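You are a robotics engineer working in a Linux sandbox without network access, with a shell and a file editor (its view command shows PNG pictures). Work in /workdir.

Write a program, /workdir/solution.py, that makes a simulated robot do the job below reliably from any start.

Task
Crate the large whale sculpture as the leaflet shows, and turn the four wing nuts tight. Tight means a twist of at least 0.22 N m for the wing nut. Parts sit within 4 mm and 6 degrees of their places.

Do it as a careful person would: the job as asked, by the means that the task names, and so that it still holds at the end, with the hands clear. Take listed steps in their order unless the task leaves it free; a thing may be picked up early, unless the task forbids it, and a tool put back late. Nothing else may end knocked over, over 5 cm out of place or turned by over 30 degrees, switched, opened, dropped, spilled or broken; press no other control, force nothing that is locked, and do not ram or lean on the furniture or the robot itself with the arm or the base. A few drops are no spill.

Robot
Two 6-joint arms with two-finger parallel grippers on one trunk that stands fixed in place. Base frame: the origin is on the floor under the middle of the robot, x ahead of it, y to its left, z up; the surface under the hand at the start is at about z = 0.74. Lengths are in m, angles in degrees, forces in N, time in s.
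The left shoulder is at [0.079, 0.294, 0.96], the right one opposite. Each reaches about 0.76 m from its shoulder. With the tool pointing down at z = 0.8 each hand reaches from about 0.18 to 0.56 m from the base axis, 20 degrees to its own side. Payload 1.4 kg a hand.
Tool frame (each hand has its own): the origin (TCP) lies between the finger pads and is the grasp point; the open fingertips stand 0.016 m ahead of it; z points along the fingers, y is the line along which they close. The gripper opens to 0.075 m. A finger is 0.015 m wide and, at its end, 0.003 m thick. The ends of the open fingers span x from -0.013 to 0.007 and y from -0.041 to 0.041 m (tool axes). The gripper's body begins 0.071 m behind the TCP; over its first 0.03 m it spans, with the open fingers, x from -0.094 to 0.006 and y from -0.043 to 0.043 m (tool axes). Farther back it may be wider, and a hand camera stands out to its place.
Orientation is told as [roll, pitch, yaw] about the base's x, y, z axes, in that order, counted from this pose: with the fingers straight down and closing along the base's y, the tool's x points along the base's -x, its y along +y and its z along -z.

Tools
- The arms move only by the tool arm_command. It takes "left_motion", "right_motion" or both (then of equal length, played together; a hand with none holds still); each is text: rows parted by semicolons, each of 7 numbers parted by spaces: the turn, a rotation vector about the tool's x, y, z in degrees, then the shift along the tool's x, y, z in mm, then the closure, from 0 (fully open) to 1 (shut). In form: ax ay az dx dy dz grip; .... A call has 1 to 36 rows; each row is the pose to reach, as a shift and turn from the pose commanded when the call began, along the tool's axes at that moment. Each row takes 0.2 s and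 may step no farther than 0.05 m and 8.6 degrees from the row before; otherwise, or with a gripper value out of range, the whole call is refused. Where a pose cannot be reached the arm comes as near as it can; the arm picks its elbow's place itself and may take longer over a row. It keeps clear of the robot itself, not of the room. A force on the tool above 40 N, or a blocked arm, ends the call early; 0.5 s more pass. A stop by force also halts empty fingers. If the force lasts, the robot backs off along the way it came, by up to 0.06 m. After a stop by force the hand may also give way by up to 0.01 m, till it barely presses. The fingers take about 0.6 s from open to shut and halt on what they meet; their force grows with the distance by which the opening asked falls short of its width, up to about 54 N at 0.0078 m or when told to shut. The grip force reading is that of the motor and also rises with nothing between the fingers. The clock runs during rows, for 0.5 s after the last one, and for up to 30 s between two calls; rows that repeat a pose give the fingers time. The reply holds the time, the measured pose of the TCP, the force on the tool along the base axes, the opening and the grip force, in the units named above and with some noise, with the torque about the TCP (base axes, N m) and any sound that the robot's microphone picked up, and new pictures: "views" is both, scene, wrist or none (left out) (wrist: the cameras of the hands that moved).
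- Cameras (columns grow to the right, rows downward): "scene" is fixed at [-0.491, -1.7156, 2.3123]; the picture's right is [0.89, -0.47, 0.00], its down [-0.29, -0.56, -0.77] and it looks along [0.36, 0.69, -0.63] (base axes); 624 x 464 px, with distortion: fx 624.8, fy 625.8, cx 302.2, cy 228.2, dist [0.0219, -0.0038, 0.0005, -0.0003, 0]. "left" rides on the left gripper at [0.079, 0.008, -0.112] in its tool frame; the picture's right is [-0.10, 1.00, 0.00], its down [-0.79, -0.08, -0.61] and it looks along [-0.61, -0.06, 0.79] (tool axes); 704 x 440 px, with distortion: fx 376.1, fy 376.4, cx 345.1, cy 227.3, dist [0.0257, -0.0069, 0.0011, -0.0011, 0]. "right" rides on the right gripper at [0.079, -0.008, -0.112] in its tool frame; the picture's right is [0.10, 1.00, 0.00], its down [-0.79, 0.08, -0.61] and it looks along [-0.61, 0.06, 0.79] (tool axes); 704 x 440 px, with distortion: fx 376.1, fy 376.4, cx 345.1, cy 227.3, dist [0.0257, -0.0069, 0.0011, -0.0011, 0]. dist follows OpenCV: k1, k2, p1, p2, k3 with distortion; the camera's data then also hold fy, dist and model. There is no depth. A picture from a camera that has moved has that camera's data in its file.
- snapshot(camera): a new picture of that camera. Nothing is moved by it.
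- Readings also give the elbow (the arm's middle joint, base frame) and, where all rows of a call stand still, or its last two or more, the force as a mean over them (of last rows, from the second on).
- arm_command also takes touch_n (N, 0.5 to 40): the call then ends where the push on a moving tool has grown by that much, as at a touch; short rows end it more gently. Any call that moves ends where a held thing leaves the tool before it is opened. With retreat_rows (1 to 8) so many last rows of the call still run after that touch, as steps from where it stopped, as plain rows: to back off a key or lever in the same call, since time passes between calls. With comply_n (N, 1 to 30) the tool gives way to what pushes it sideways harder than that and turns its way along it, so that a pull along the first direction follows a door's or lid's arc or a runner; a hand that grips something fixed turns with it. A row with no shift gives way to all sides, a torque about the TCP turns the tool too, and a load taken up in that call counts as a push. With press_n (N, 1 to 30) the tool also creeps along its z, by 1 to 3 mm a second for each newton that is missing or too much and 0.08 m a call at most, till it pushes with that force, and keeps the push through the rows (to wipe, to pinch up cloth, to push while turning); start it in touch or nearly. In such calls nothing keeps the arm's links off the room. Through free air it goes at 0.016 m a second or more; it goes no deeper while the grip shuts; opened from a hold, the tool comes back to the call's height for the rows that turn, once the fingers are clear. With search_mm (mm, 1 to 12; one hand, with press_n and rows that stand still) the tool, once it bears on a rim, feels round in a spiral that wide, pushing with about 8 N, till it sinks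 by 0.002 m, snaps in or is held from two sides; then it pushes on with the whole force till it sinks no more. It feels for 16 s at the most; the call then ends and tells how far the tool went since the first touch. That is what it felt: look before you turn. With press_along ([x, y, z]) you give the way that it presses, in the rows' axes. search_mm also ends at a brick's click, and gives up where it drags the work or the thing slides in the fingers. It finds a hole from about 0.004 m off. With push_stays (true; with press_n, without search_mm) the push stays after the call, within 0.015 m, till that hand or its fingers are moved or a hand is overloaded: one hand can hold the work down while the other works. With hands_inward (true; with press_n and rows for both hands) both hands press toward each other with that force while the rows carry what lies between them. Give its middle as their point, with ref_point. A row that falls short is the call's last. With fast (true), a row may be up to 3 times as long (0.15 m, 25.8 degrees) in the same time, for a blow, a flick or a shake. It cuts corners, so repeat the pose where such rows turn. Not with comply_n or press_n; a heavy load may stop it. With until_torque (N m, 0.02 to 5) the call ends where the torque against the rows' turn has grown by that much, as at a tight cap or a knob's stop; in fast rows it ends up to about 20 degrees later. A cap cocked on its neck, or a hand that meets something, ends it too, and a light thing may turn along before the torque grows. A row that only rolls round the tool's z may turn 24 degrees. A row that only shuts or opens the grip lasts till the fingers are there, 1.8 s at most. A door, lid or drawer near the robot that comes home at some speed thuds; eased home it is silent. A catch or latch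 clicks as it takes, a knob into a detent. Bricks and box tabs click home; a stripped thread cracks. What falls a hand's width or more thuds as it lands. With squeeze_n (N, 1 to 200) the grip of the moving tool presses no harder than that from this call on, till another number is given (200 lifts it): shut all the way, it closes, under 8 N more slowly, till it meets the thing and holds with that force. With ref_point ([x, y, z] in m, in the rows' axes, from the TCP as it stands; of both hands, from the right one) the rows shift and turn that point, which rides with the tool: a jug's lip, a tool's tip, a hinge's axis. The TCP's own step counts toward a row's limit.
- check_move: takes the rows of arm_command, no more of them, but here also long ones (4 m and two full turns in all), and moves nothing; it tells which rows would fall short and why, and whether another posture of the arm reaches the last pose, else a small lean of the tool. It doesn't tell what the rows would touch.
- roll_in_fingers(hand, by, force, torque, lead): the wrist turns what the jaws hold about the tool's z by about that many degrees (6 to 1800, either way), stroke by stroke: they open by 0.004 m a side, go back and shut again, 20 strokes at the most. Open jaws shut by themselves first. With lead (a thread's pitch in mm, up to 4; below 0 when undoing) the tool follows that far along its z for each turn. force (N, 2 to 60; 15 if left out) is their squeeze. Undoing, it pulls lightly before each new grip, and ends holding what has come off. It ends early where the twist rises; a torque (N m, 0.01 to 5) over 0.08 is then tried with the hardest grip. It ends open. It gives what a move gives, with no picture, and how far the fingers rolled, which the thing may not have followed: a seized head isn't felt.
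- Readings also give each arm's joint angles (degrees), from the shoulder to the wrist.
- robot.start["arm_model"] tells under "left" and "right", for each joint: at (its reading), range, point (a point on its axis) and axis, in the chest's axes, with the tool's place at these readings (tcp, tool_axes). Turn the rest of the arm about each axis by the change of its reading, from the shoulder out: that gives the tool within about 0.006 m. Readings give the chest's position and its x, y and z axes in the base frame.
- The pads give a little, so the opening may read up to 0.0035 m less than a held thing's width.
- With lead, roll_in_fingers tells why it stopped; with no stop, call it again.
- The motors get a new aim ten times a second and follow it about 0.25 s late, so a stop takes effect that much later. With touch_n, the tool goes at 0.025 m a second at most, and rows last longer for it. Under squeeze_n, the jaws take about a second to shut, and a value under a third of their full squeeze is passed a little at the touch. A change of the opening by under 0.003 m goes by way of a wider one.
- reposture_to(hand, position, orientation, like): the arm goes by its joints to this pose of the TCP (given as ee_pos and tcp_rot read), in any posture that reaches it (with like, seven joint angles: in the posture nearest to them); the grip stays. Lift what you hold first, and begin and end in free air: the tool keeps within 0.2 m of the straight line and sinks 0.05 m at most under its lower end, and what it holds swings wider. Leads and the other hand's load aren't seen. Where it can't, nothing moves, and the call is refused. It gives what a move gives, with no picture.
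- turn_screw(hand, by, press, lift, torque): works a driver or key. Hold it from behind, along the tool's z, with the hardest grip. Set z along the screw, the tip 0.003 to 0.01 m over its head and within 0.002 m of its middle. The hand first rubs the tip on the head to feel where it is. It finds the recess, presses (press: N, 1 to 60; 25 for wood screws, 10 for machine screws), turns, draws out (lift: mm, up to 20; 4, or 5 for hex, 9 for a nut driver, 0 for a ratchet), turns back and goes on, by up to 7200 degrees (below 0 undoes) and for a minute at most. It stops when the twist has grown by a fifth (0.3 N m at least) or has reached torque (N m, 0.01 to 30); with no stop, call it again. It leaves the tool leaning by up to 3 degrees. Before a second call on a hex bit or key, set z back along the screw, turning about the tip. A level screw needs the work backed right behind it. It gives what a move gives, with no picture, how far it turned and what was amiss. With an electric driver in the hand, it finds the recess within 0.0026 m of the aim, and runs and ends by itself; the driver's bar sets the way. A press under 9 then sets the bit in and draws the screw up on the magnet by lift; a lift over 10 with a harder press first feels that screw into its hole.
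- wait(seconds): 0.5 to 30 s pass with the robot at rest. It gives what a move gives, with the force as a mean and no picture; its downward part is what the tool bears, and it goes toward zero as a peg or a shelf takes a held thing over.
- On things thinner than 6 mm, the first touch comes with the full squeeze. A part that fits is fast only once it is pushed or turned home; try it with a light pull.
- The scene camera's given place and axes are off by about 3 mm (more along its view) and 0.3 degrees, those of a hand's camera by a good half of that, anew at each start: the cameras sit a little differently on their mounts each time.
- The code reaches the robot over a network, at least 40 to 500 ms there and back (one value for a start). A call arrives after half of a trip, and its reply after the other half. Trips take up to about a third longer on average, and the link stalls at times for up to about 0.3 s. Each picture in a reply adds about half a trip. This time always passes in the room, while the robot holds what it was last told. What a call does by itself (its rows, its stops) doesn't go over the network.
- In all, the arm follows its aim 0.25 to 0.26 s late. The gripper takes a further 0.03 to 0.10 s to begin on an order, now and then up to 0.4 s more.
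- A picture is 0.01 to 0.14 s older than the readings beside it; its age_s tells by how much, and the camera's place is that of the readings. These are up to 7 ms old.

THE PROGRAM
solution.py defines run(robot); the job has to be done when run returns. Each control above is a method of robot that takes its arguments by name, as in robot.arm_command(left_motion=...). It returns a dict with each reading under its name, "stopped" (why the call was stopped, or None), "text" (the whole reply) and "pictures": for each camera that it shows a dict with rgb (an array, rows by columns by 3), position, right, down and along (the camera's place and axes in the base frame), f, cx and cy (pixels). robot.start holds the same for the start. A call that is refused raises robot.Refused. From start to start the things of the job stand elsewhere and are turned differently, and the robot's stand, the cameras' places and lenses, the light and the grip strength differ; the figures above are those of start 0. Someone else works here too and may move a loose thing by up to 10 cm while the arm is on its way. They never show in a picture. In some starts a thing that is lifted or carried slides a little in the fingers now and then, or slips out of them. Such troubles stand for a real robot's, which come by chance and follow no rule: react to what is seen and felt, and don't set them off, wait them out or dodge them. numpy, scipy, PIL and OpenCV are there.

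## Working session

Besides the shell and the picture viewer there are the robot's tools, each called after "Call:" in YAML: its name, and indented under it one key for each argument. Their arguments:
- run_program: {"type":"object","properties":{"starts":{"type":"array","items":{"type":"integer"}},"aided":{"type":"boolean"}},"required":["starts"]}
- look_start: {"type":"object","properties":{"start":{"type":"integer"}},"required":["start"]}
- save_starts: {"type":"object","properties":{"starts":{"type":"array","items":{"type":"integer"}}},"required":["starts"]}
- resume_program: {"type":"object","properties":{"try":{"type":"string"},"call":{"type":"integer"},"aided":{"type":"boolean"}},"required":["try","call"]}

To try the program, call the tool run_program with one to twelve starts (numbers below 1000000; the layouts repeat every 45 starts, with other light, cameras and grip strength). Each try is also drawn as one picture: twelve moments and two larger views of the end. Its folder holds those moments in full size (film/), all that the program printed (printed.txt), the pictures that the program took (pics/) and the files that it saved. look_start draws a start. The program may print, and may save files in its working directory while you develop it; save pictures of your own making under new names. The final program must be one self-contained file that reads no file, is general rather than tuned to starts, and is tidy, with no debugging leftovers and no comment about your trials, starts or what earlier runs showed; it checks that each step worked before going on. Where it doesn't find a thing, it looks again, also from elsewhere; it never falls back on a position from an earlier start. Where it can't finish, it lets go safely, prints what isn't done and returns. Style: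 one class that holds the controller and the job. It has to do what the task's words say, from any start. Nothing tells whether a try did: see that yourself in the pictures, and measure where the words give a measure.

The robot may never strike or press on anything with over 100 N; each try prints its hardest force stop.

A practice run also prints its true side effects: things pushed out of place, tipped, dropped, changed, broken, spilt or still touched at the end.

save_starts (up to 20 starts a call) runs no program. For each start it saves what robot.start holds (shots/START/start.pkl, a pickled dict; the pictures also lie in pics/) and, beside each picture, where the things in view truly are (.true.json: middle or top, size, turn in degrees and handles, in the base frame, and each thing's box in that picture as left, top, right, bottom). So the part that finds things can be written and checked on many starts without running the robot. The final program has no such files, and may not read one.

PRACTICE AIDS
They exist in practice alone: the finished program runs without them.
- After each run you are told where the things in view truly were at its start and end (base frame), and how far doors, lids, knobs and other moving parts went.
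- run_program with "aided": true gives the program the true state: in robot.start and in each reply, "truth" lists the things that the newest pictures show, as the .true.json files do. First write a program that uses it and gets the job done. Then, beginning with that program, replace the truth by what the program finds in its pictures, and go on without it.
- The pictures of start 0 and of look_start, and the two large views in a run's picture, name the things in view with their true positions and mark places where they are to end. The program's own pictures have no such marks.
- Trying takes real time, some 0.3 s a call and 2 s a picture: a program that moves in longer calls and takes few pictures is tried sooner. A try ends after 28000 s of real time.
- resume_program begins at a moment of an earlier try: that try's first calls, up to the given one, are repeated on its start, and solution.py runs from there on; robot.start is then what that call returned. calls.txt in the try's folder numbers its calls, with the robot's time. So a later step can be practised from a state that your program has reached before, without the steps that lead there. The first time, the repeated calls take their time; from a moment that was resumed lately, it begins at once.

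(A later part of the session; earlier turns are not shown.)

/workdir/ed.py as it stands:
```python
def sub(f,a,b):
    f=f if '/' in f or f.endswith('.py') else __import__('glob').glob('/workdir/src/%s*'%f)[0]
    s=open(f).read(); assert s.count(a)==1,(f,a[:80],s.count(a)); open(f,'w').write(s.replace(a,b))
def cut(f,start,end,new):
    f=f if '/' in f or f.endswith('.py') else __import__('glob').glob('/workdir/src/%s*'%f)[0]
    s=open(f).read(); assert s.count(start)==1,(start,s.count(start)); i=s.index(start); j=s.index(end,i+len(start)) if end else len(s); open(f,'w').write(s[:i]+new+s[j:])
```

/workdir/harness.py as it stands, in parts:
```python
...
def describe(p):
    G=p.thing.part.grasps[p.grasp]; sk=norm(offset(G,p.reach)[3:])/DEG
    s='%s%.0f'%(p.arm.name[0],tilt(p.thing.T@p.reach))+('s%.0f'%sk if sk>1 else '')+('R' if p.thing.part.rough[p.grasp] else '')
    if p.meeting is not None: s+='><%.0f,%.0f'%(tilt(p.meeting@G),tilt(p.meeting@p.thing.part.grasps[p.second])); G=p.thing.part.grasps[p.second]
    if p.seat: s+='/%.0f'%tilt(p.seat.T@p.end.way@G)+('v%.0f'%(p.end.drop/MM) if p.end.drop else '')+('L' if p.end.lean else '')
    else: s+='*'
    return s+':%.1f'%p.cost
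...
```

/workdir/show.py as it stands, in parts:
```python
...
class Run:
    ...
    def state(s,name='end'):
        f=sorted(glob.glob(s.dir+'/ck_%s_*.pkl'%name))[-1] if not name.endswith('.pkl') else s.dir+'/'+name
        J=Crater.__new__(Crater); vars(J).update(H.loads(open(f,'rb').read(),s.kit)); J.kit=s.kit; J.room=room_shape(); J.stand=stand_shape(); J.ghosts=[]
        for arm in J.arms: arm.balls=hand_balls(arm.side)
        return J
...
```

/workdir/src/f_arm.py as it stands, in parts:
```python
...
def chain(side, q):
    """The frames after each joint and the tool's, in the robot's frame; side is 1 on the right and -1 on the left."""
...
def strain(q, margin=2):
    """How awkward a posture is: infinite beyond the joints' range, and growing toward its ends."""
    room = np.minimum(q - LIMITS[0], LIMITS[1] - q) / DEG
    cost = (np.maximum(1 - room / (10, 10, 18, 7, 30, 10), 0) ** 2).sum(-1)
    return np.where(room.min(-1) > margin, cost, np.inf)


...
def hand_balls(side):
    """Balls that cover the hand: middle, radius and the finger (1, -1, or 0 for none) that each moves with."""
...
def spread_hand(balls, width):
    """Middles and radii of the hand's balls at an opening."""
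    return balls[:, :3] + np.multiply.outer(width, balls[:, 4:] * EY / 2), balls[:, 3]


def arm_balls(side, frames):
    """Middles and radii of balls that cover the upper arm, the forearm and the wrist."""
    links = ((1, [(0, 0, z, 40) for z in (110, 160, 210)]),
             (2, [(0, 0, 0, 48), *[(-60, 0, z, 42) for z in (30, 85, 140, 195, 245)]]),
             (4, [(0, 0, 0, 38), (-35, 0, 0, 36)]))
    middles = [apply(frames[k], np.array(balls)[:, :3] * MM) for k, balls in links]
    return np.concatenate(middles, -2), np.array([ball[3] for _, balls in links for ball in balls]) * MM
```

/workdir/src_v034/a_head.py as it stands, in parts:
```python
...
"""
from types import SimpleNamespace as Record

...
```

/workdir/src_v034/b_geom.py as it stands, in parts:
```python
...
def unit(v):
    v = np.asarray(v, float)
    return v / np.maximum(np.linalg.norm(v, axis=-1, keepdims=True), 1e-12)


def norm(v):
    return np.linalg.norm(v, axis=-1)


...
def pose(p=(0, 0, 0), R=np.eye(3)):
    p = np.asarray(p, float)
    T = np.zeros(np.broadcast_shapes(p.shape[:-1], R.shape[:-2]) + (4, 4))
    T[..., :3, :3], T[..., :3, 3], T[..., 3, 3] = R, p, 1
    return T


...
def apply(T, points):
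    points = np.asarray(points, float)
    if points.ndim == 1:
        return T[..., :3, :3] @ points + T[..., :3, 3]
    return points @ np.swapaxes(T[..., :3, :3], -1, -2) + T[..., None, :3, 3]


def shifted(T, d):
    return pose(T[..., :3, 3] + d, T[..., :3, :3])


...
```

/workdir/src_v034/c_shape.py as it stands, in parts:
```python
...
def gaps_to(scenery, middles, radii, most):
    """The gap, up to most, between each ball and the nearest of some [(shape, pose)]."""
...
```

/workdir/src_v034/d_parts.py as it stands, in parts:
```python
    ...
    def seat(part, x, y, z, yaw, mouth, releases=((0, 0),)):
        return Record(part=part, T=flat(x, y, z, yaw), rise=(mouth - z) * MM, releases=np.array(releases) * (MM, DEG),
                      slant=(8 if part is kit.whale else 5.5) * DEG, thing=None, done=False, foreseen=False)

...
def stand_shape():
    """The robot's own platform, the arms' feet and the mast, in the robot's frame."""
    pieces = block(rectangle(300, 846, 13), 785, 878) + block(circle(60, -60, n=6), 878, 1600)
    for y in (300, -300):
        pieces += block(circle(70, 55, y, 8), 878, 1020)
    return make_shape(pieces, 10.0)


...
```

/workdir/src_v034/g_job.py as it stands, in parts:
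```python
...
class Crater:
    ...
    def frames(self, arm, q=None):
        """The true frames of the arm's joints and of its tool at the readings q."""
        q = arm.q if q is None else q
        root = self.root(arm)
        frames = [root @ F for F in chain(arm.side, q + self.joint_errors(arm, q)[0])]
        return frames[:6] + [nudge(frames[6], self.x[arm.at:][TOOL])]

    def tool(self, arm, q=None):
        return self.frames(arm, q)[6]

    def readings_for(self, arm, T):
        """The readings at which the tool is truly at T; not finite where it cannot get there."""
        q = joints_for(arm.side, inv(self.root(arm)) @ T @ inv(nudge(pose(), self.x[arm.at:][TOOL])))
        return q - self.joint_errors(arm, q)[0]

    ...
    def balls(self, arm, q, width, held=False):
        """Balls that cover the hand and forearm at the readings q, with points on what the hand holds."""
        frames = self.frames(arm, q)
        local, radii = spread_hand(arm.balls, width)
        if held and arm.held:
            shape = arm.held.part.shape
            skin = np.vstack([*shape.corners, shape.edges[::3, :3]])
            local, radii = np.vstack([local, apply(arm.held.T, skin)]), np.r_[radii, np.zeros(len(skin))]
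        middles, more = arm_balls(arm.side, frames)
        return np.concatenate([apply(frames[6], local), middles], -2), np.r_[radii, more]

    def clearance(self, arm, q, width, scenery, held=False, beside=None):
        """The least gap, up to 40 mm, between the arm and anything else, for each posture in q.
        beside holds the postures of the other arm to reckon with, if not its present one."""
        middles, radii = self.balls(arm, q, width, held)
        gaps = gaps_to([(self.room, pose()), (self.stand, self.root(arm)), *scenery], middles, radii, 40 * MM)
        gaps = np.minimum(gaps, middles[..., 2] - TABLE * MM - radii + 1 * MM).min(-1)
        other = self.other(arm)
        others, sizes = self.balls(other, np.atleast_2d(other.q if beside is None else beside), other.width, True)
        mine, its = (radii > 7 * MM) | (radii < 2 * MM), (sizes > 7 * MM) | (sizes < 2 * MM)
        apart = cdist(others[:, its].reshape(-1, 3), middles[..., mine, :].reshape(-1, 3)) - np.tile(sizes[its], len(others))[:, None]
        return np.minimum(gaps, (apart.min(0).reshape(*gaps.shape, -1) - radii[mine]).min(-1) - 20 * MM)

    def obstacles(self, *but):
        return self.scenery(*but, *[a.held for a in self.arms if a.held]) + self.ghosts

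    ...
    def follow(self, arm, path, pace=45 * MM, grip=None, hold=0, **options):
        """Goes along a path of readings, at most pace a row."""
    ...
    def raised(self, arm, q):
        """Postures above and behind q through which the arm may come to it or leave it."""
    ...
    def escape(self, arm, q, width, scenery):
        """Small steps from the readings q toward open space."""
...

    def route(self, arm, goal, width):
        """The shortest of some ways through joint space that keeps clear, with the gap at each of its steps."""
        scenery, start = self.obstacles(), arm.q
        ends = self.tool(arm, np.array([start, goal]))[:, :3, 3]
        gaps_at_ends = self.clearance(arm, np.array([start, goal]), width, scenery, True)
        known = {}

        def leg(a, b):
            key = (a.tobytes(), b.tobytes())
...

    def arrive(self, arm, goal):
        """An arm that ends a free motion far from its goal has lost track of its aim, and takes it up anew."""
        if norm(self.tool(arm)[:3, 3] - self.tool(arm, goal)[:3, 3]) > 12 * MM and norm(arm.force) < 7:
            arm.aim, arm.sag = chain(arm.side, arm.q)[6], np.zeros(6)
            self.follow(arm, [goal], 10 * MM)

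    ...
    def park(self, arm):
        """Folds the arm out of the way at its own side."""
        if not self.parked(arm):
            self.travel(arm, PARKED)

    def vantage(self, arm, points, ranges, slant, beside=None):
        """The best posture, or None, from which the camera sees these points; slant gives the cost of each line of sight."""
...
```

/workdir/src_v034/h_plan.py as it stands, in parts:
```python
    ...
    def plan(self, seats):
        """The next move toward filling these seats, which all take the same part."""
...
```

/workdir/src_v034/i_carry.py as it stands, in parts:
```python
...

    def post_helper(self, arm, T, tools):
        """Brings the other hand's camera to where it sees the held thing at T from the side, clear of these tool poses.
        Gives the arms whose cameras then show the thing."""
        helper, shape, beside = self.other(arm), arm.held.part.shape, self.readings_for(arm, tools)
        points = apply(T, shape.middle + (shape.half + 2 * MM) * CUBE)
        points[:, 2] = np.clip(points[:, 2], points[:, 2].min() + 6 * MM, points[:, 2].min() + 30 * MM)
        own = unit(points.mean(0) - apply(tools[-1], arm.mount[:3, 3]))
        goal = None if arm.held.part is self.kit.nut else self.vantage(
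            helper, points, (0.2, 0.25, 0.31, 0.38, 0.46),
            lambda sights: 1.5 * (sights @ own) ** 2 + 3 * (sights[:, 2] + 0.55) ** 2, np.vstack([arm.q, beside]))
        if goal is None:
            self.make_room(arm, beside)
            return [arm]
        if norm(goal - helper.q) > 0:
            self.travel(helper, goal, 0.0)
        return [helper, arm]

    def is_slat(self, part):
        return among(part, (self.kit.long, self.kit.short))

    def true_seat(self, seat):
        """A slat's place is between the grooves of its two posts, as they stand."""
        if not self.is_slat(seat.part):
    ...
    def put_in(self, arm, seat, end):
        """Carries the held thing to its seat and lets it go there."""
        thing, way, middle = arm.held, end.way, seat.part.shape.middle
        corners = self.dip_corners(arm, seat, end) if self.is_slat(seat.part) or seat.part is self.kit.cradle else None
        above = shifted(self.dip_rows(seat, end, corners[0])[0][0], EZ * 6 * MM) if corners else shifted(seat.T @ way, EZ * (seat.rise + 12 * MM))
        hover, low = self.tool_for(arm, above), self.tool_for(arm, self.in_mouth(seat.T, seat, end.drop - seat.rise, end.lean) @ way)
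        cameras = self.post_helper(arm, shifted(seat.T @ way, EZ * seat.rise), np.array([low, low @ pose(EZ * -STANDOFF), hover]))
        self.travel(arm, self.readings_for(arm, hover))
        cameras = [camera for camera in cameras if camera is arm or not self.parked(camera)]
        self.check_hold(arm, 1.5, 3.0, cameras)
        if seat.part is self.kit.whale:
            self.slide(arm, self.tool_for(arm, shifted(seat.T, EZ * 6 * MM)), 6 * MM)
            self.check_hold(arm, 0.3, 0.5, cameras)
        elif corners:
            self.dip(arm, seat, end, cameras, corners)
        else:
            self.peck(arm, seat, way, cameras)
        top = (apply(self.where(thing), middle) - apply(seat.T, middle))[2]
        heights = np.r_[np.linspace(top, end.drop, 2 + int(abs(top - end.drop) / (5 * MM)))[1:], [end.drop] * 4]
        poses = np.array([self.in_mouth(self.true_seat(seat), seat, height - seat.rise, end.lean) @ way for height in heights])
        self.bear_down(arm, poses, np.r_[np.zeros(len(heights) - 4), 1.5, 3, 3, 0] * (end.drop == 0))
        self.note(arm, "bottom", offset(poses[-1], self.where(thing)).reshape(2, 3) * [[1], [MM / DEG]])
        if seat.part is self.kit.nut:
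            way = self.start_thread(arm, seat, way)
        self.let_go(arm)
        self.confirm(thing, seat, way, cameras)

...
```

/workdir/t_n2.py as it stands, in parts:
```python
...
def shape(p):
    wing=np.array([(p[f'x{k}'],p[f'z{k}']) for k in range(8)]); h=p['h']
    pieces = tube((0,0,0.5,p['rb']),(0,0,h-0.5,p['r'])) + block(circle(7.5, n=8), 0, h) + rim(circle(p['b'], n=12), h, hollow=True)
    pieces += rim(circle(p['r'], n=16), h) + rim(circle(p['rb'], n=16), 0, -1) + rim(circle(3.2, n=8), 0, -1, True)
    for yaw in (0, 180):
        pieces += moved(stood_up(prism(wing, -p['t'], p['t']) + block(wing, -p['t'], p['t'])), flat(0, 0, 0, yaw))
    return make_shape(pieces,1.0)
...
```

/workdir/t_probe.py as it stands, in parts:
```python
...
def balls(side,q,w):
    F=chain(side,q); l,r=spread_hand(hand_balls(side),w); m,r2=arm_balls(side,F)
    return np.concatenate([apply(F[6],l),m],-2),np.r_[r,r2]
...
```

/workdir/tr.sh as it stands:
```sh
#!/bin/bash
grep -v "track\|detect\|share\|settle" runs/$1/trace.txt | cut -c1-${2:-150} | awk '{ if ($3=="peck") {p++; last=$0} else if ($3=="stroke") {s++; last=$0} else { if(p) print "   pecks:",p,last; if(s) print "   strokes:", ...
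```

```bash
cd /workdir && python - <<'EOF'
from ed import *
cut('f_','def arm_balls(side, frames):',None,'''def arm_balls(frames):
    """Middles and radii of balls that cover the upper arm, the forearm and the wrist."""
    links = ((1, [(0, 0, 160, 40), (0, 0, 210, 40)]),
             (2, [(0, 0, 0, 50), (-55, 33, 32, 47), (-55, -33, 32, 47), (-60, 0, 85, 41), (-58, 0, 140, 41), (-62, 0, 195, 43),
                  (-58, 0, 250, 54)]),
             (4, [(0, 0, 0, 36), (-70, 0, 0, 46)]))
    middles = [apply(frames[k], np.array(balls)[:, :3] * MM) for k, balls in links]
    return np.concatenate(middles, -2), np.array([ball[3] for _, balls in links for ball in balls]) * MM
''')
sub('g_','arm_balls(arm.side, frames)','arm_balls(frames)')
sub('g_','''        gaps = np.minimum(gaps, middles[..., 2] - TABLE * MM - radii + 1 * MM).min(-1)
''','''        gaps = np.minimum(gaps, middles[..., 2] - TABLE * MM - radii + 1 * MM).min(-1)
        # The robot keeps its own distance from its body, and goes by its readings in that.
        local, sizes = spread_hand(arm.balls[::3], width)
        gaps = np.minimum(gaps, gaps_to([(self.stand, pose())], apply(chain(arm.side, q)[6], local), sizes + 8 * MM, 40 * MM).min(-1))
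''')
EOF
sed -i 's/arm_balls(side,F)/arm_balls(F)/' t_probe.py
python - <<'EOF'
import sys; sys.path.insert(0,'/workdir')
from t_probe import *
st=stand_shape()
for sel in (slice(None),slice(None,None,3),hand_balls(1)[:,3]>8*MM):
  res=[]
  for side,q,w,o,ow,k,qk,L,sh in B:
    if k!='body': continue
    l,r=spread_hand(hand_balls(side)[sel],w); res.append(gaps_to([(st,pose())],apply(chain(side,q)[6],l),r,0.2).min()/MM)
  print(len(l),np.percentile(res,[0,5,25,50,75,95,99,100]))
res=[]
for side,q,w,o,ow,k,qk,L,sh in B:
    if k!='arm': continue
    m,r=balls(side,q,w);m2,r2=balls(-side,o,ow); res.append((cdist(m,m2)-r[:,None]-r2).min()/MM)
print(np.percentile(res,[0,5,25,50,75,95,99,100]))
EOF
cat > t_way.py <<'EOF'
from show import *
R=Run('034_start54'); J=R.state('ck_long_216.pkl')
seats=J.steps['lower slats']; m=J.plan([s for s in seats if s.part is J.kit.long]); print(H.describe(m))
arm=m.arm; near=m.thing.T@m.reach@pose(EZ*-STANDOFF)
far=J.readings_for(arm, shifted(near @ pose(np.outer((-0.05, -0.025, 0), EZ)), EZ * 0.04))
print(np.degrees(far),strain(far),J.clearance(arm,far,OPEN,J.obstacles())/MM, np.degrees(J.left.q),np.degrees(arm.q))
qn=J.readings_for(arm,near); print(np.degrees(qn),J.clearance(arm,qn,m.opening,J.obstacles())/MM,J.clearance(arm,qn,OPEN,J.obstacles())/MM,J.clearance(arm,arm.q,OPEN,J.obstacles())/MM)
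for g,w in ((far[0],OPEN),(qn,m.opening),(qn,arm.width)):
  try: p,gp=J.route(arm,g,w); print('ok',gp.min())
  except RuntimeError as e: print(e)
EOF
python t_way.py
```

```text
Counter({('arm', 'the arm would meet the other arm'): 416, ('body', "the arm would meet the robot's body"): 224, ('arm', 'free'): 178, ('body', 'free'): 92, ('body', 'the arm would meet the other arm'): 4})
100 [-23.64 -18.11 -10.23  -3.6    0.78   6.23  13.09  17.19]
34 [-23.64 -18.    -8.98  -1.76   1.61  10.92  15.6   23.88]
40 [-23.64 -14.65  -4.1    2.62  11.19  21.6   23.14  25.67]
[-46.16 -24.66 -15.09  -9.16  -3.03   4.83   7.73   9.85]
r12/12:1.4
[[56.82 67.72 15.23 88.82 97.75 46.57]
 [56.4  63.07 30.28 78.36 97.7  46.15]
 [55.99 63.17 35.68 72.78 97.64 45.74]] [ inf  inf 0.63] [26.64 16.77 11.45] [ -7.57 -21.98 105.94  77.88  90.49   0.31] [ 18.45  13.81 116.62  52.39  93.95 108.6 ]
[56.04 63.12 44.87 63.65 97.65 45.79] 13.280258589982985 -2.3968852013349533 23.06150083243847
ok 0.020574395620822906
ok -0.002314980065822601
there is no clear way for the right arm
```

```bash
cd /workdir && for s in 47 48; do ./tr.sh 034_start$s 170 | grep -B6 -A8 "no clear way"; done; ls runs/034_start47/ck_sho* runs/034_start48/ck_sho*
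```

```text
[460 996] search ['0.93/147', '0.93/147'] F [ 1. -0.  0.] w 0.2
[460 996]   search short slat True [-0.23  1.56  0.64  1.73  0.13 -0.02]
[460 996] left [-0.3  0.7  0.8] [ 1.5 -0.  -0.2] F [ 1. -1. -1.] w 16.1
[460 996] MOVE short slat (-120.8 500.5 -24.2|0.3 -0.1 13.2) l18><77,44/42:4.2 pinch [28.  0. 30.] to (0.0 -118.0 44.0|0.0 0.0 0.0)
[466 1007] grip w 7.0
[480 1033] grip w 6.8
[485 1039] TROUBLE RuntimeError('there is no clear way for the left arm') travel
[490 1052] down [ 0.5 -1.8 -1.8] [ 0.3 -0.2 -0. ] F [-1.  1. 10.] w 6.8
[493 1055] MOVE short slat (-157.9 -244.0 18.4|-180.0 0.0 105.2) r6/6:0.0 pinch [ 0.  0. 14.] to (0.0 -118.0 44.0|0.0 0.0 0.0)
[501 1066] grip w 7.1
[508 1086] felt [ -0.5  -0.1 -15.5] [ -0.5   0.1 -16.2] F [ 1.  0. -1.] w 7.0
[510 1088] dip (1, 1) [ -1.2  -0.1 -15.7] [ -1.2  -0.2 -16.3] F [ 1.  0. -0.] w 7.0
[511 1091] bottom [-0.4 -0.5 -0.7] [-0.  -0.1  0.1] F [-0. -0.  3.] w 7.0
[515 1096] search ['0.93/197', '0.93/197'] F [-2.  1. -1.] w 0.0
[515 1096]   search short slat True [ 0.84  1.36 -0.3   2.68  0.12 -0.34]
[250 544] search ['0.94/49', '0.94/49'] F [0. 0. 1.] w 0.5
[250 544]   search short slat True [ 0.05  0.67 -0.67  0.75 -0.46  0.11]
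[250 544] left [ 0.3 -0.  -0.5] [ 0.4 -0.2 -0.1] F [ 1. -1. -0.] w 16.1
[250 544] MOVE short slat (-53.7 417.3 -20.3|-0.3 -0.1 161.7) l12><92,50/30:4.3 pinch [-14.   0.  30.] to (0.0 -118.0 0.0|0.0 0.0 0.0)
[257 559] grip w 6.6
[272 587] grip w 7.0
[276 593] TROUBLE RuntimeError('there is no clear way for the left arm') travel
[281 608] down [ 0.4  0.3 -0.9] [-0.1  0.4  0.2] F [ 0. -1.  4.] w 6.9
[284 612] MOVE short slat (-155.1 -20.6 18.3|-180.0 -0.0 90.4) r24/24:0.6 pinch [ 0.  0. 14.] to (0.0 -118.0 0.0|0.0 0.0 0.0)
[290 623] grip w 7.2
[297 644] felt [ -1.8  -0.3 -14.7] [ -1.8  -1.  -15.5] F [-0. -0.  2.] w 7.2
[299 646] dip (-1, -1) [ -1.9  -0.6 -16.1] [ -1.9  -0.3 -16.8] F [ 0. -1.  1.] w 7.2
[300 652] bottom [-0.5  0.4  0.1] [-0.1 -0.   0.3] F [-1.  0.  3.] w 7.2
[304 657] search ['0.90/69', '0.90/69'] F [-1.  1. -1.] w 0.0
[304 657]   search short slat True [ 0.33 -1.2   0.32  0.46 -0.26  0.05]
runs/034_start47/ck_shor_318.pkl
runs/034_start47/ck_shor_345.pkl
runs/034_start47/ck_shor_460.pkl
runs/034_start47/ck_shor_485.pkl
runs/034_start47/ck_shor_515.pkl
runs/034_start48/ck_shor_250.pkl
runs/034_start48/ck_shor_276.pkl
runs/034_start48/ck_shor_304.pkl
runs/034_start48/ck_shor_458.pkl
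runs/034_start48/ck_shor_496.pkl
```

```bash
cd /workdir && python - <<'EOF'
from ed import *
cut('g_','    def route(self, arm, goal, width):','    def arrive(self, arm, goal):','''    def detours(self, arm, q, width, scenery):
        """A few postures round the readings q toward which the room grows fastest."""
        sizes = np.outer(np.linspace(0.3, 2, 300), np.radians([8, 8, 8, 12, 12, 15]))
        steps = np.random.default_rng(0).standard_normal((300, 6)) * sizes
        steps = steps[np.isfinite(strain(q + steps))]
        gaps = self.clearance(arm, q + np.multiply.outer((0.15, 0.3, 0.6, 1), steps), width, scenery, True)
        return q + steps[np.argsort(-gaps.sum(0) - 3 * gaps.min(0))[:3]]

    def route(self, arm, goal, width):
        """The shortest of some ways through joint space that keeps clear, with the gap at each of its steps."""
        scenery, start = self.obstacles(), arm.q
        ends = self.tool(arm, np.array([start, goal]))[:, :3, 3]
        gaps_at_ends = self.clearance(arm, np.array([start, goal]), width, scenery, True)
        middles, known = [[], *[[np.radians([a, 5, 75, 75, 90, a])] for a in (0, 30)]], {}

        def leg(a, b):
            key = (a.tobytes(), b.tobytes())
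            if key not in known:
                length = norm(np.subtract(*self.tool(arm, np.array([a, b]))[:, :3, 3]))
                count = 2 + int(max(np.abs(b - a).max() / (3 * DEG), length / 0.012))
                path = a + np.outer(np.arange(1, count + 1) / count, b - a)
                gaps = self.clearance(arm, path, width, scenery, True)
                away = norm(self.tool(arm, path)[:, None, :3, 3] - ends)
                wanted = np.minimum((gaps_at_ends - 3 * MM + 0.2 * away).min(1), 28 * MM)
                known[key] = Record(path=path, gaps=gaps, spare=(gaps - wanted).min())
            return known[key]

        def exits(end, wide):
            firsts = [[end], self.escape(arm, end, width, scenery)]
            firsts = firsts[:1 + (len(firsts[1]) > 1)] + [[end, q] for q in (self.detours(arm, end, width, scenery) if wide else ())]
            return [first + more for first in firsts for more in [[]] + [[q] for q in self.raised(arm, first[-1])]]

        spare, best = -np.inf, None
        for wide in (False, True):
            outs, ins = exits(start, wide), exits(goal, wide)
            ways = [a + m + b[::-1] for a in outs for b in ins for m in middles]
            ways.sort(key=lambda way: norm(np.diff(way, axis=0) * (1, 1, 1, 0.6, 0.5, 0.3)).sum() + 0.05 * len(way))
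            for way in ways:
                pairs = list(zip(way, way[1:]))
                if spare < 0 and all(leg(a, b).spare > spare for a, b in [pairs[-1], *pairs]):
                    best = [leg(a, b) for a, b in pairs]
                    spare = min(part.spare for part in best)
            gaps = np.concatenate([part.gaps for part in best])
            if spare >= 0 or gaps.min() >= min(4 * MM, gaps_at_ends.min() - 3 * MM):
                return np.vstack([part.path for part in best]), gaps
        raise RuntimeError("there is no clear way for the " + arm.name + " arm")

    def make_room(self, arm, postures):
        """Parks the other arm if it is in the way of these postures."""
        near, parked = (self.clearance(arm, postures, OPEN, [], True, beside) for beside in (None, PARKED))
        if (near < np.minimum(parked, 15 * MM)).any() and not self.other(arm).held:
            self.park(self.other(arm))

    def travel(self, arm, goal, width=None):
        """Goes to the readings goal by a clear way, slowly where it is narrow, with the fingers set to a width first."""
        other, width = self.other(arm), arm.width if width is None else width
        if goal is not PARKED:
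            self.make_room(arm, goal)
        change, widest = not arm.held and abs(width - arm.width) > 2 * MM, max(width, arm.width)
        if change and self.clearance(arm, arm.q, widest, self.obstacles()) < 4 * MM:
            self.follow(arm, self.escape(arm, arm.q, widest, self.obstacles()), 12 * MM)
        for last in (goal is PARKED or self.parked(other) or other.held, True):
            try:
                path, gaps = self.route(arm, goal, width)
                pace = np.clip(8 * MM + 1.1 * np.r_[gaps[0], gaps], 12 * MM, 45 * MM)
                if stopped := self.follow(arm, path, pace, 1 - width / OPEN if change else None, wait=change):
                    raise RuntimeError(f"the {arm.name} arm was stopped on its way: {stopped}")
                return self.arrive(arm, goal)
            except RuntimeError:
                if last:
                    raise
                self.park(other)

''')
cut('i_','    def post_helper(self, arm, T, tools):','    def is_slat','''    def post_helper(self, arm, T, tools):
        """Brings the other hand's camera to where it sees the held thing at T from the side, clear of these tool poses.
        Gives the arms whose cameras then show the thing."""
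        helper, part, beside = self.other(arm), arm.held.part, self.readings_for(arm, tools)
        points = apply(T, part.shape.middle + (part.shape.half + 2 * MM) * CUBE)
        points[:, 2] = np.clip(points[:, 2], points[:, 2].min() + 6 * MM, points[:, 2].min() + 30 * MM)
        own = unit(points.mean(0) - apply(tools[-1], arm.mount[:3, 3]))

        def slant(sights):
            end_on = (sights @ T[:3, 0]) ** 2 * self.is_slat(part)
            return 1.5 * (sights @ own) ** 2 + 3 * (sights[:, 2] + 0.55) ** 2 + 2.5 * end_on

        goal = None if part is self.kit.nut else self.vantage(helper, points, (0.2, 0.25, 0.31, 0.38, 0.46), slant, beside)
        if goal is not None:
            with suppress(RuntimeError):
                if norm(goal - helper.q) > 0:
                    self.travel(helper, goal, 0.0)
                return [helper, arm]
        self.make_room(arm, beside)
        return [arm]

''')
sub('i_','''        cameras = self.post_helper(arm, shifted(seat.T @ way, EZ * seat.rise), np.array([low, low @ pose(EZ * -STANDOFF), hover]))
        self.travel(arm, self.readings_for(arm, hover))
        cameras = [camera for camera in cameras if camera is arm or not self.parked(camera)]
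''','''        self.travel(arm, self.readings_for(arm, hover))
        cameras = self.post_helper(arm, shifted(seat.T @ way, EZ * seat.rise), np.array([low, low @ pose(EZ * -STANDOFF), hover]))
''')
sub('a_','from types import','from contextlib import suppress\nfrom types import')
EOF
python t_way.py | tail -3; ./tr.sh 034_start50 170 | sed -n '/MOVE nut/,$p' | grep -v "twist\|search\|STOPPED arm_command stopped in row .*torque" | tail -32; grep peck runs/034_start50/trace.txt | tail -26
```

```text
ok 0.020574395620822906
ok -0.002314980065822601
there is no clear way for the right arm
   strokes: 1 [695 1458] stroke 104.2 0.00 True [0.2 0.2 0.6] [-0.1  0.  -1.3] F [0. 1. 1.] w 14.0
   strokes: 1 [729 1502] stroke 103.8 -0.04 True [-0.7 -0.2  0.5] [ 0.  -0.2  0. ] F [1. 0. 1.] w 14.0
   strokes: 1 [763 1548] stroke 103.4 0.08 False [-0.7  0.3 -0. ] [ 0.3 -0.4 -1. ] F [-0. -1.  0.] w 14.0
   strokes: 1 [765 1554] stroke 102.9 -0.02 True [ 0.4 -0.3  0.6] [-0.1 -0.1 -0.1] F [-0.  0.  1.] w 13.7
   strokes: 2 [799 1611] stroke 102.0 0.17 False [-2.6 -0.6  0.5] [ 0.4 -0.4 -1. ] F [ 1.  0. -0.] w 13.9
   strokes: 1 [801 1619] stroke 101.6 0.68 True [-0.9  0.6  0.1] [1.2 0.4 1.4] F [-1.  2.  1.] w 14.1
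[805 1624] tight [ -63.2 -117.7  101. ] F [-0.  0. -1.] w 52.0
[805 1624] MOVE nut (-188.1 121.3 -25.8|-0.0 -0.0 113.3) r0s30/0:4.6 pinch [0. 0. 6.] to (-63.0 118.0 106.9|0.0 0.0 0.0)
[810 1635] SHORT ["right hand out of reach, approached as far as the arm can: row 1 (row 1: the arm would meet the robot's body; short by 0.017 m and 2.0 degrees)"]
[811 1636] TROUBLE RuntimeError('the hand met something on its way to the nut') carry
[816 1648] MOVE nut (-188.2 121.2 -25.5|0.0 -0.0 113.7) r0s30/0:4.5 pinch [0. 0. 6.] to (-63.0 118.0 106.9|0.0 0.0 0.0)
[819 1656] SHORT ["right hand out of reach, approached as far as the arm can: row 2 (row 2: the arm would meet the robot's body; short by 0.004 m and 0.0 degrees)"]
[820 1657] SHORT ["right hand out of reach, approached as far as the arm can: row 1 (row 1: the arm would meet the robot's body; short by 0.014 m and 2.0 degrees)"]
[821 1658] SHORT ["right hand out of reach, approached as far as the arm can: row 1 (row 1: the arm would meet the robot's body; short by 0.016 m and 2.0 degrees)"]
[821 1658] TROUBLE RuntimeError('the hand met something on its way to the nut') carry
[825 1666] MOVE nut (-188.3 121.2 -25.6|0.1 -0.0 113.5) r0s30/0:4.5 pinch [0. 0. 6.] to (-63.0 118.0 106.9|0.0 0.0 0.0)
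[828 1674] SHORT ["right hand out of reach, approached as far as the arm can: row 2 (row 2: the arm would meet the robot's body; short by 0.005 m and 0.0 degrees)"]
[829 1675] TROUBLE RuntimeError('the hand met something on its way to the nut') carry
[834 1685] MOVE nut (-188.3 121.3 -25.6|0.1 -0.0 113.5) r0s30/0:4.6 pinch [0. 0. 6.] to (-63.0 118.0 106.9|0.0 0.0 0.0)
[835 1690] STOPPED arm_command stopped in row 18 (right hand): the arm was blocked (arm near the robot's body); the commanded pose is now the measured one
[835 1690] TROUBLE RuntimeError("the right arm was stopped on its way: stopped in row 18 (right hand): the arm was blocked (arm near the robot's body); the commanded pose
[835 1690] MOVE nut (-188.3 121.3 -25.6|0.1 -0.0 113.5) r0s30/0:4.6 pinch [0. 0. 6.] to (-63.0 118.0 106.9|0.0 0.0 0.0)
[839 1695] SHORT ["right hand out of reach, approached as far as the arm can: row 4 (row 4: the arm would meet the robot's body; short by 0.003 m and 0.0 degrees)"]
[840 1696] SHORT ["right hand out of reach, approached as far as the arm can: row 1 (row 1: the arm would meet the robot's body; short by 0.017 m and 1.0 degrees)"]
[840 1696] TROUBLE RuntimeError('the hand met something on its way to the nut') carry
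[844 1705] MOVE nut (-183.2 121.7 -25.9|0.2 -0.0 95.7) r0/0:1.1 pinch [0. 0. 6.] to (-63.0 118.0 106.9|0.0 0.0 0.0)
[849 1716] grip w 14.6
   pecks: 25 [888 1799] peck [ 1.1 -1.3 -0.8] [ 1.1 -1.3 -0.7] F [3. 1. 7.] w 14.6
[889 1802] TROUBLE RuntimeError('the nut does not go into its place') put_in
[891 1805] TROUBLE RuntimeError('there is no room to put the nut down') free_hands
[893 1810] TROUBLE RuntimeError('there is no room to put the nut down') free_hands
[896 1821] end cpu 140 wall 3627
[640 1335] peck [-1.1 -0.4 -5.6] [-1.2 -0.4 -7. ] F [-1. -1.  4.] w 14.0
[853 1723] peck [ 0.3  0.2 15.1] [ 0.3  0.2 15.2] F [-0. -0. -0.] w 14.6
[856 1728] peck [-1.4 -1.7  2.5] [-1.4 -1.7  2.5] F [1. 2. 9.] w 14.6
[857 1731] peck [-1.9 -1.8  2.6] [-1.9 -1.8  2.6] F [0. 0. 8.] w 14.6
[859 1734] peck [-0.2 -1.7  3.7] [-0.2 -1.8  3.7] F [-1. -1.  6.] w 14.6
[860 1738] peck [ 0.4 -0.6 -0.8] [ 0.4 -0.6 -0.8] F [2. 3. 7.] w 14.6
[861 1740] peck [ 0.2 -0.4 -0.9] [ 0.2 -0.4 -0.9] F [-0. -2.  7.] w 14.6
[863 1744] peck [ 1.2 -1.4 -1. ] [ 1.2 -1.4 -1. ] F [1. 0. 7.] w 14.6
[864 1747] peck [ 1.1 -1.1 -1.2] [ 1.1 -1.1 -1.2] F [2. 1. 7.] w 14.6
[866 1750] peck [ 1.1 -1.2 -1.5] [ 1.1 -1.2 -1.5] F [ 2. -1.  6.] w 14.6
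[868 1754] peck [ 1.1 -1.5 -1.1] [ 1.1 -1.5 -1.1] F [ 1. -1.  6.] w 14.6
[869 1757] peck [ 0.7 -1.3 -1.3] [ 0.7 -1.4 -1.3] F [ 1. -0.  6.] w 14.6
[870 1759] peck [ 0.7 -1.6 -1.5] [ 0.7 -1.5 -1.4] F [-0. -2.  4.] w 14.6
[872 1763] peck [ 0.9 -1.5 -1. ] [ 0.9 -1.5 -0.9] F [ 1. -1.  5.] w 14.6
[873 1766] peck [ 0.1 -1.4 -1.4] [ 0.1 -1.3 -1.4] F [1. 0. 6.] w 14.6
[874 1768] peck [ 0.4 -1.2 -1.2] [ 0.4 -1.2 -1.1] F [1. 1. 6.] w 14.6
[876 1772] peck [ 0.9 -1.6 -0.8] [ 0.9 -1.7 -0.7] F [-0. -2.  5.] w 14.6
[877 1775] peck [ 0.9 -1.8 -0.8] [ 0.9 -1.8 -0.8] F [2. 1. 6.] w 14.6
[878 1778] peck [ 0.5 -1.4 -0.8] [ 0.5 -1.4 -0.7] F [ 1. -1.  5.] w 14.6
[880 1781] peck [ 0.9 -1.4 -0.9] [ 0.9 -1.5 -0.8] F [2. 1. 6.] w 14.6
[881 1784] peck [ 0.9 -1.5 -1. ] [ 0.9 -1.5 -0.9] F [1. 1. 7.] w 14.6
[882 1787] peck [ 0.6 -1.3 -1. ] [ 0.6 -1.3 -0.9] F [ 1. -1.  5.] w 14.6
[884 1790] peck [ 0.7 -1.3 -1. ] [ 0.7 -1.3 -1. ] F [2. 1. 7.] w 14.6
[885 1793] peck [ 1.5 -1.9 -0.9] [ 1.5 -1.9 -0.8] F [ 2. -0.  7.] w 14.6
[886 1796] peck [ 1.6 -1.9 -0.9] [ 1.6 -1.9 -0.8] F [ 2. -0.  6.] w 14.6
[888 1799] peck [ 1.1 -1.3 -0.8] [ 1.1 -1.3 -0.7] F [3. 1. 7.] w 14.6
```

```bash
cd /workdir && cat t_truth.py; cat zoom.py | head -40; python zoom.py nut 034_start50:855,859,863,866,872,880,888,891 both size=230 cols=4
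```

```text
from show import *
# t_truth.py run name n0 n1 : truth entries in crate frame
R=Run(sys.argv[1]); last=None
for n,control,a,r,tools,aims in R.log:
    if int(sys.argv[3])<=n<=int(sys.argv[4]) and r.get('truth'):
        s=[{k:v for k,v in t.items() if k not in('name','size','box','boxes','handles')} for t in r['truth'] if sys.argv[2] in t['name']]
        if s and s!=last: print(n,s)
        last=s or last
# zoom.py part run:n run:n ... [raw] [size=..]  crops round the held / named part
from show import *
part=sys.argv[1]; ims=[]; names=[]; runs={}
opt=dict(a.split('=') for a in sys.argv[2:] if '=' in a); S=int(opt.get('size',320)); cols=int(opt.get('cols',4))
for a in sys.argv[2:]:
    if ':' not in a: continue
    r,ns=a.split(':'); r=r if '_' in r else sorted(glob.glob('/workdir/runs/*_start'+r+'/log.pkl'))[-1].split('/')[-2]
    R=runs.setdefault(r,None) or Run(r); runs[r]=R
    for n in ns.split(','):
        v=R.view(int(n)); C=[(p,T) for p,T in v.sh['things'] if p.name.startswith(part)]
        tools=[e[4] for e in R.log if e[0]==int(n)][0]
        mid=lambda c:apply(c[1],c[0].shape.middle)
        p,T=min(C,key=lambda c:min(norm(mid(c)-t[:3,3]) for t in tools))
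        uv=project(v,apply(T,np.vstack(p.shape.corners))); c=(uv.min(0)+uv.max(0))/2; h=max((uv.max(0)-uv.min(0)).max()*float(opt.get('pad',0.7)),30)
        A=np.array([[S/2/h,0,S/2-c[0]*S/2/h],[0,S/2/h,S/2-c[1]*S/2/h]])
        im=cv2.warpAffine(np.ascontiguousarray(v.rgb[...,::-1]),A,(S,S),flags=cv2.INTER_CUBIC)
        if 'gain' in opt: im=(255*(im/255.)**0.6).astype(np.uint8)
        if 'both' in sys.argv: ims.append(im.copy()); names.append(r[-2:]+':'+n)
        if 'raw' not in sys.argv:
            for sh,P in v.items:
                pts,_=visible_edges(v,sh,P,[o for o in v.items if o[1] is not P])
                for q in project(v,apply(P,pts))@A[:,:2].T+A[:,2] if len(pts) else []: cv2.circle(im,tuple((q*16).astype(int)),14,(0,255,0) if P is T else (255,0,255),-1,cv2.LINE_AA,4)
        ims.append(im); names.append(r[-2:]+':'+n)
sheet(ims,'/workdir/tmp/a.png',cols,1,names)Traceback (most recent call last):
  File "/workdir/zoom.py", line 10, in <module>
    v=R.view(int(n)); C=[(p,T) for p,T in v.sh['things'] if p.name.startswith(part)]
  File "/workdir/show.py", line 7, in view
    if isinstance(sh,int): sh=[x for x in s.shots if x['n']==sh][0]
                              ~~~~~~~~~~~~~~~~~~~~~~~~~~~~~~~~~~^^^
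IndexError: list index out of range
```

View /workdir/tmp/a.png

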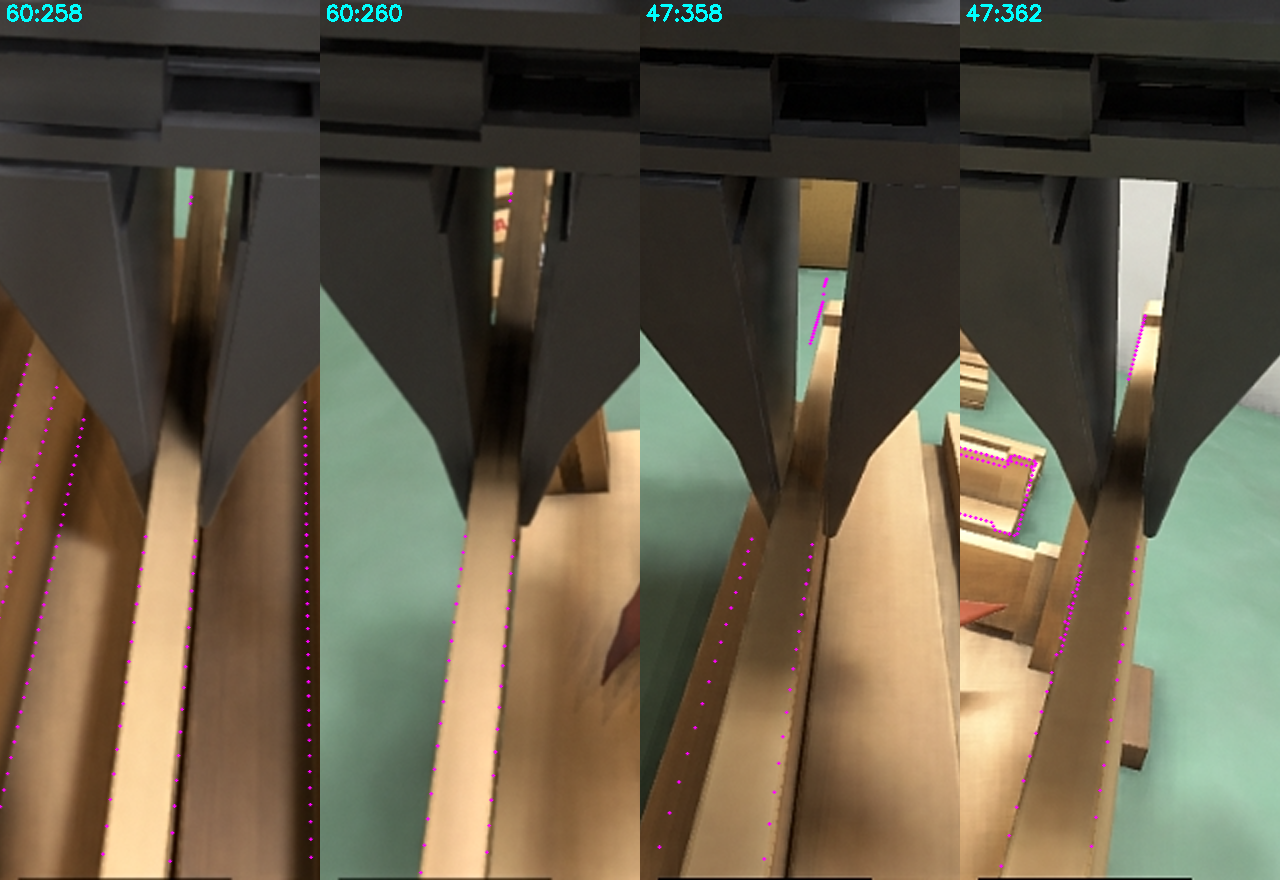

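```bash
cd /workdir && python - <<'EOF'
from show import *
R=Run('034_start50'); print([s['n'] for s in R.shots if s['n']>844])
EOF
python zoom.py nut 034_start50:851,853,859,863,866,872,880,888 both size=230 cols=4; python t_truth.py 034_start50 nut 845 896 | cut -c1-400; sed -n '/^\[849 /,/^\[866 /p' runs/034_start50/trace.txt | cut -c1-140
```

```text
[846, 851, 853, 855, 859, 863, 866, 868, 872, 876, 880, 884, 888, 890, 892, 894]
[849 1716] grip w 14.6
[851 1718]   track right base ok share 0.81 seen 53 sur 2 [ 0.32 -0.39 -0.06 -0.02 -0.08 -0.07]
[851 1718]   track right post ok share 0.82 seen 28 sur 19 [-0.81  1.11  2.54  0.35  0.22  0.44]
[851 1718]   track right nut ok share 0.81 seen 63 sur 2 [-1.01  0.04  0.98  0.12  0.62 -0.52]
[853 1723]   track right post ok share 0.75 seen 13 sur 1 [-0.23 -0.24  0.11  0.32  0.3  -0.08]
[853 1723]   track right lid ok share 0.94 seen 76 sur 14 [-0.56 -0.57 -1.2  -0.01 -0.   -0.34]
[853 1723]   track right nut ok share 0.82 seen 62 sur 3 [-1.29 -0.19  1.91  0.29  2.28 -0.23]
[853 1723] peck [ 0.3  0.2 15.1] [ 0.3  0.2 15.2] F [-0. -0. -0.] w 14.6
[855 1726]   track right post ok share 0.85 seen 16 sur 1 [-0.12 -0.55  0.09 -0.41 -0.23  0.02]
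[855 1726]   track right lid ok share 0.92 seen 75 sur 3 [-0.32 -0.3   0.51 -0.09  0.   -0.11]
[855 1726]   track right nut ok share 0.80 seen 62 sur 1 [-0.51  0.05  0.72  0.29 -0.14 -0.07]
[856 1728] peck [-1.4 -1.7  2.5] [-1.4 -1.7  2.5] F [1. 2. 9.] w 14.6
[857 1731] peck [-1.9 -1.8  2.6] [-1.9 -1.8  2.6] F [0. 0. 8.] w 14.6
[859 1734]   track right post ok share 0.77 seen 22 sur 2 [ 0.53 -0.44 -0.08 -0.16 -0.16 -0.07]
[859 1734]   track right lid ok share 0.92 seen 73 sur 1 [ 0.05 -0.02 -0.36  0.01 -0.   -0.01]
[859 1734]   track right nut ok share 0.78 seen 62 sur 0 [-0.22  0.03  0.33  0.23 -0.25 -0.06]
[859 1734] peck [-0.2 -1.7  3.7] [-0.2 -1.8  3.7] F [-1. -1.  6.] w 14.6
[860 1738] peck [ 0.4 -0.6 -0.8] [ 0.4 -0.6 -0.8] F [2. 3. 7.] w 14.6
[861 1740] peck [ 0.2 -0.4 -0.9] [ 0.2 -0.4 -0.9] F [-0. -2.  7.] w 14.6
[863 1744]   track right post ok share 0.71 seen 16 sur 1 [-0.15 -0.36  0.07  0.01  0.08 -0.01]
[863 1744]   track right lid ok share 0.94 seen 74 sur 16 [ 1.09  0.5  -0.01 -0.02 -0.07  0.09]
[863 1744]   track right nut ok share 0.72 seen 62 sur 0 [ 0.08  0.02 -0.02  0.01  0.21  0.02]
[863 1744] peck [ 1.2 -1.4 -1. ] [ 1.2 -1.4 -1. ] F [1. 0. 7.] w 14.6
[864 1747] peck [ 1.1 -1.1 -1.2] [ 1.1 -1.1 -1.2] F [2. 1. 7.] w 14.6
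[866 1750]   track right post ok share 0.81 seen 22 sur 2 [ 0.13 -0.49  0.09 -0.24 -0.13 -0.01]
```

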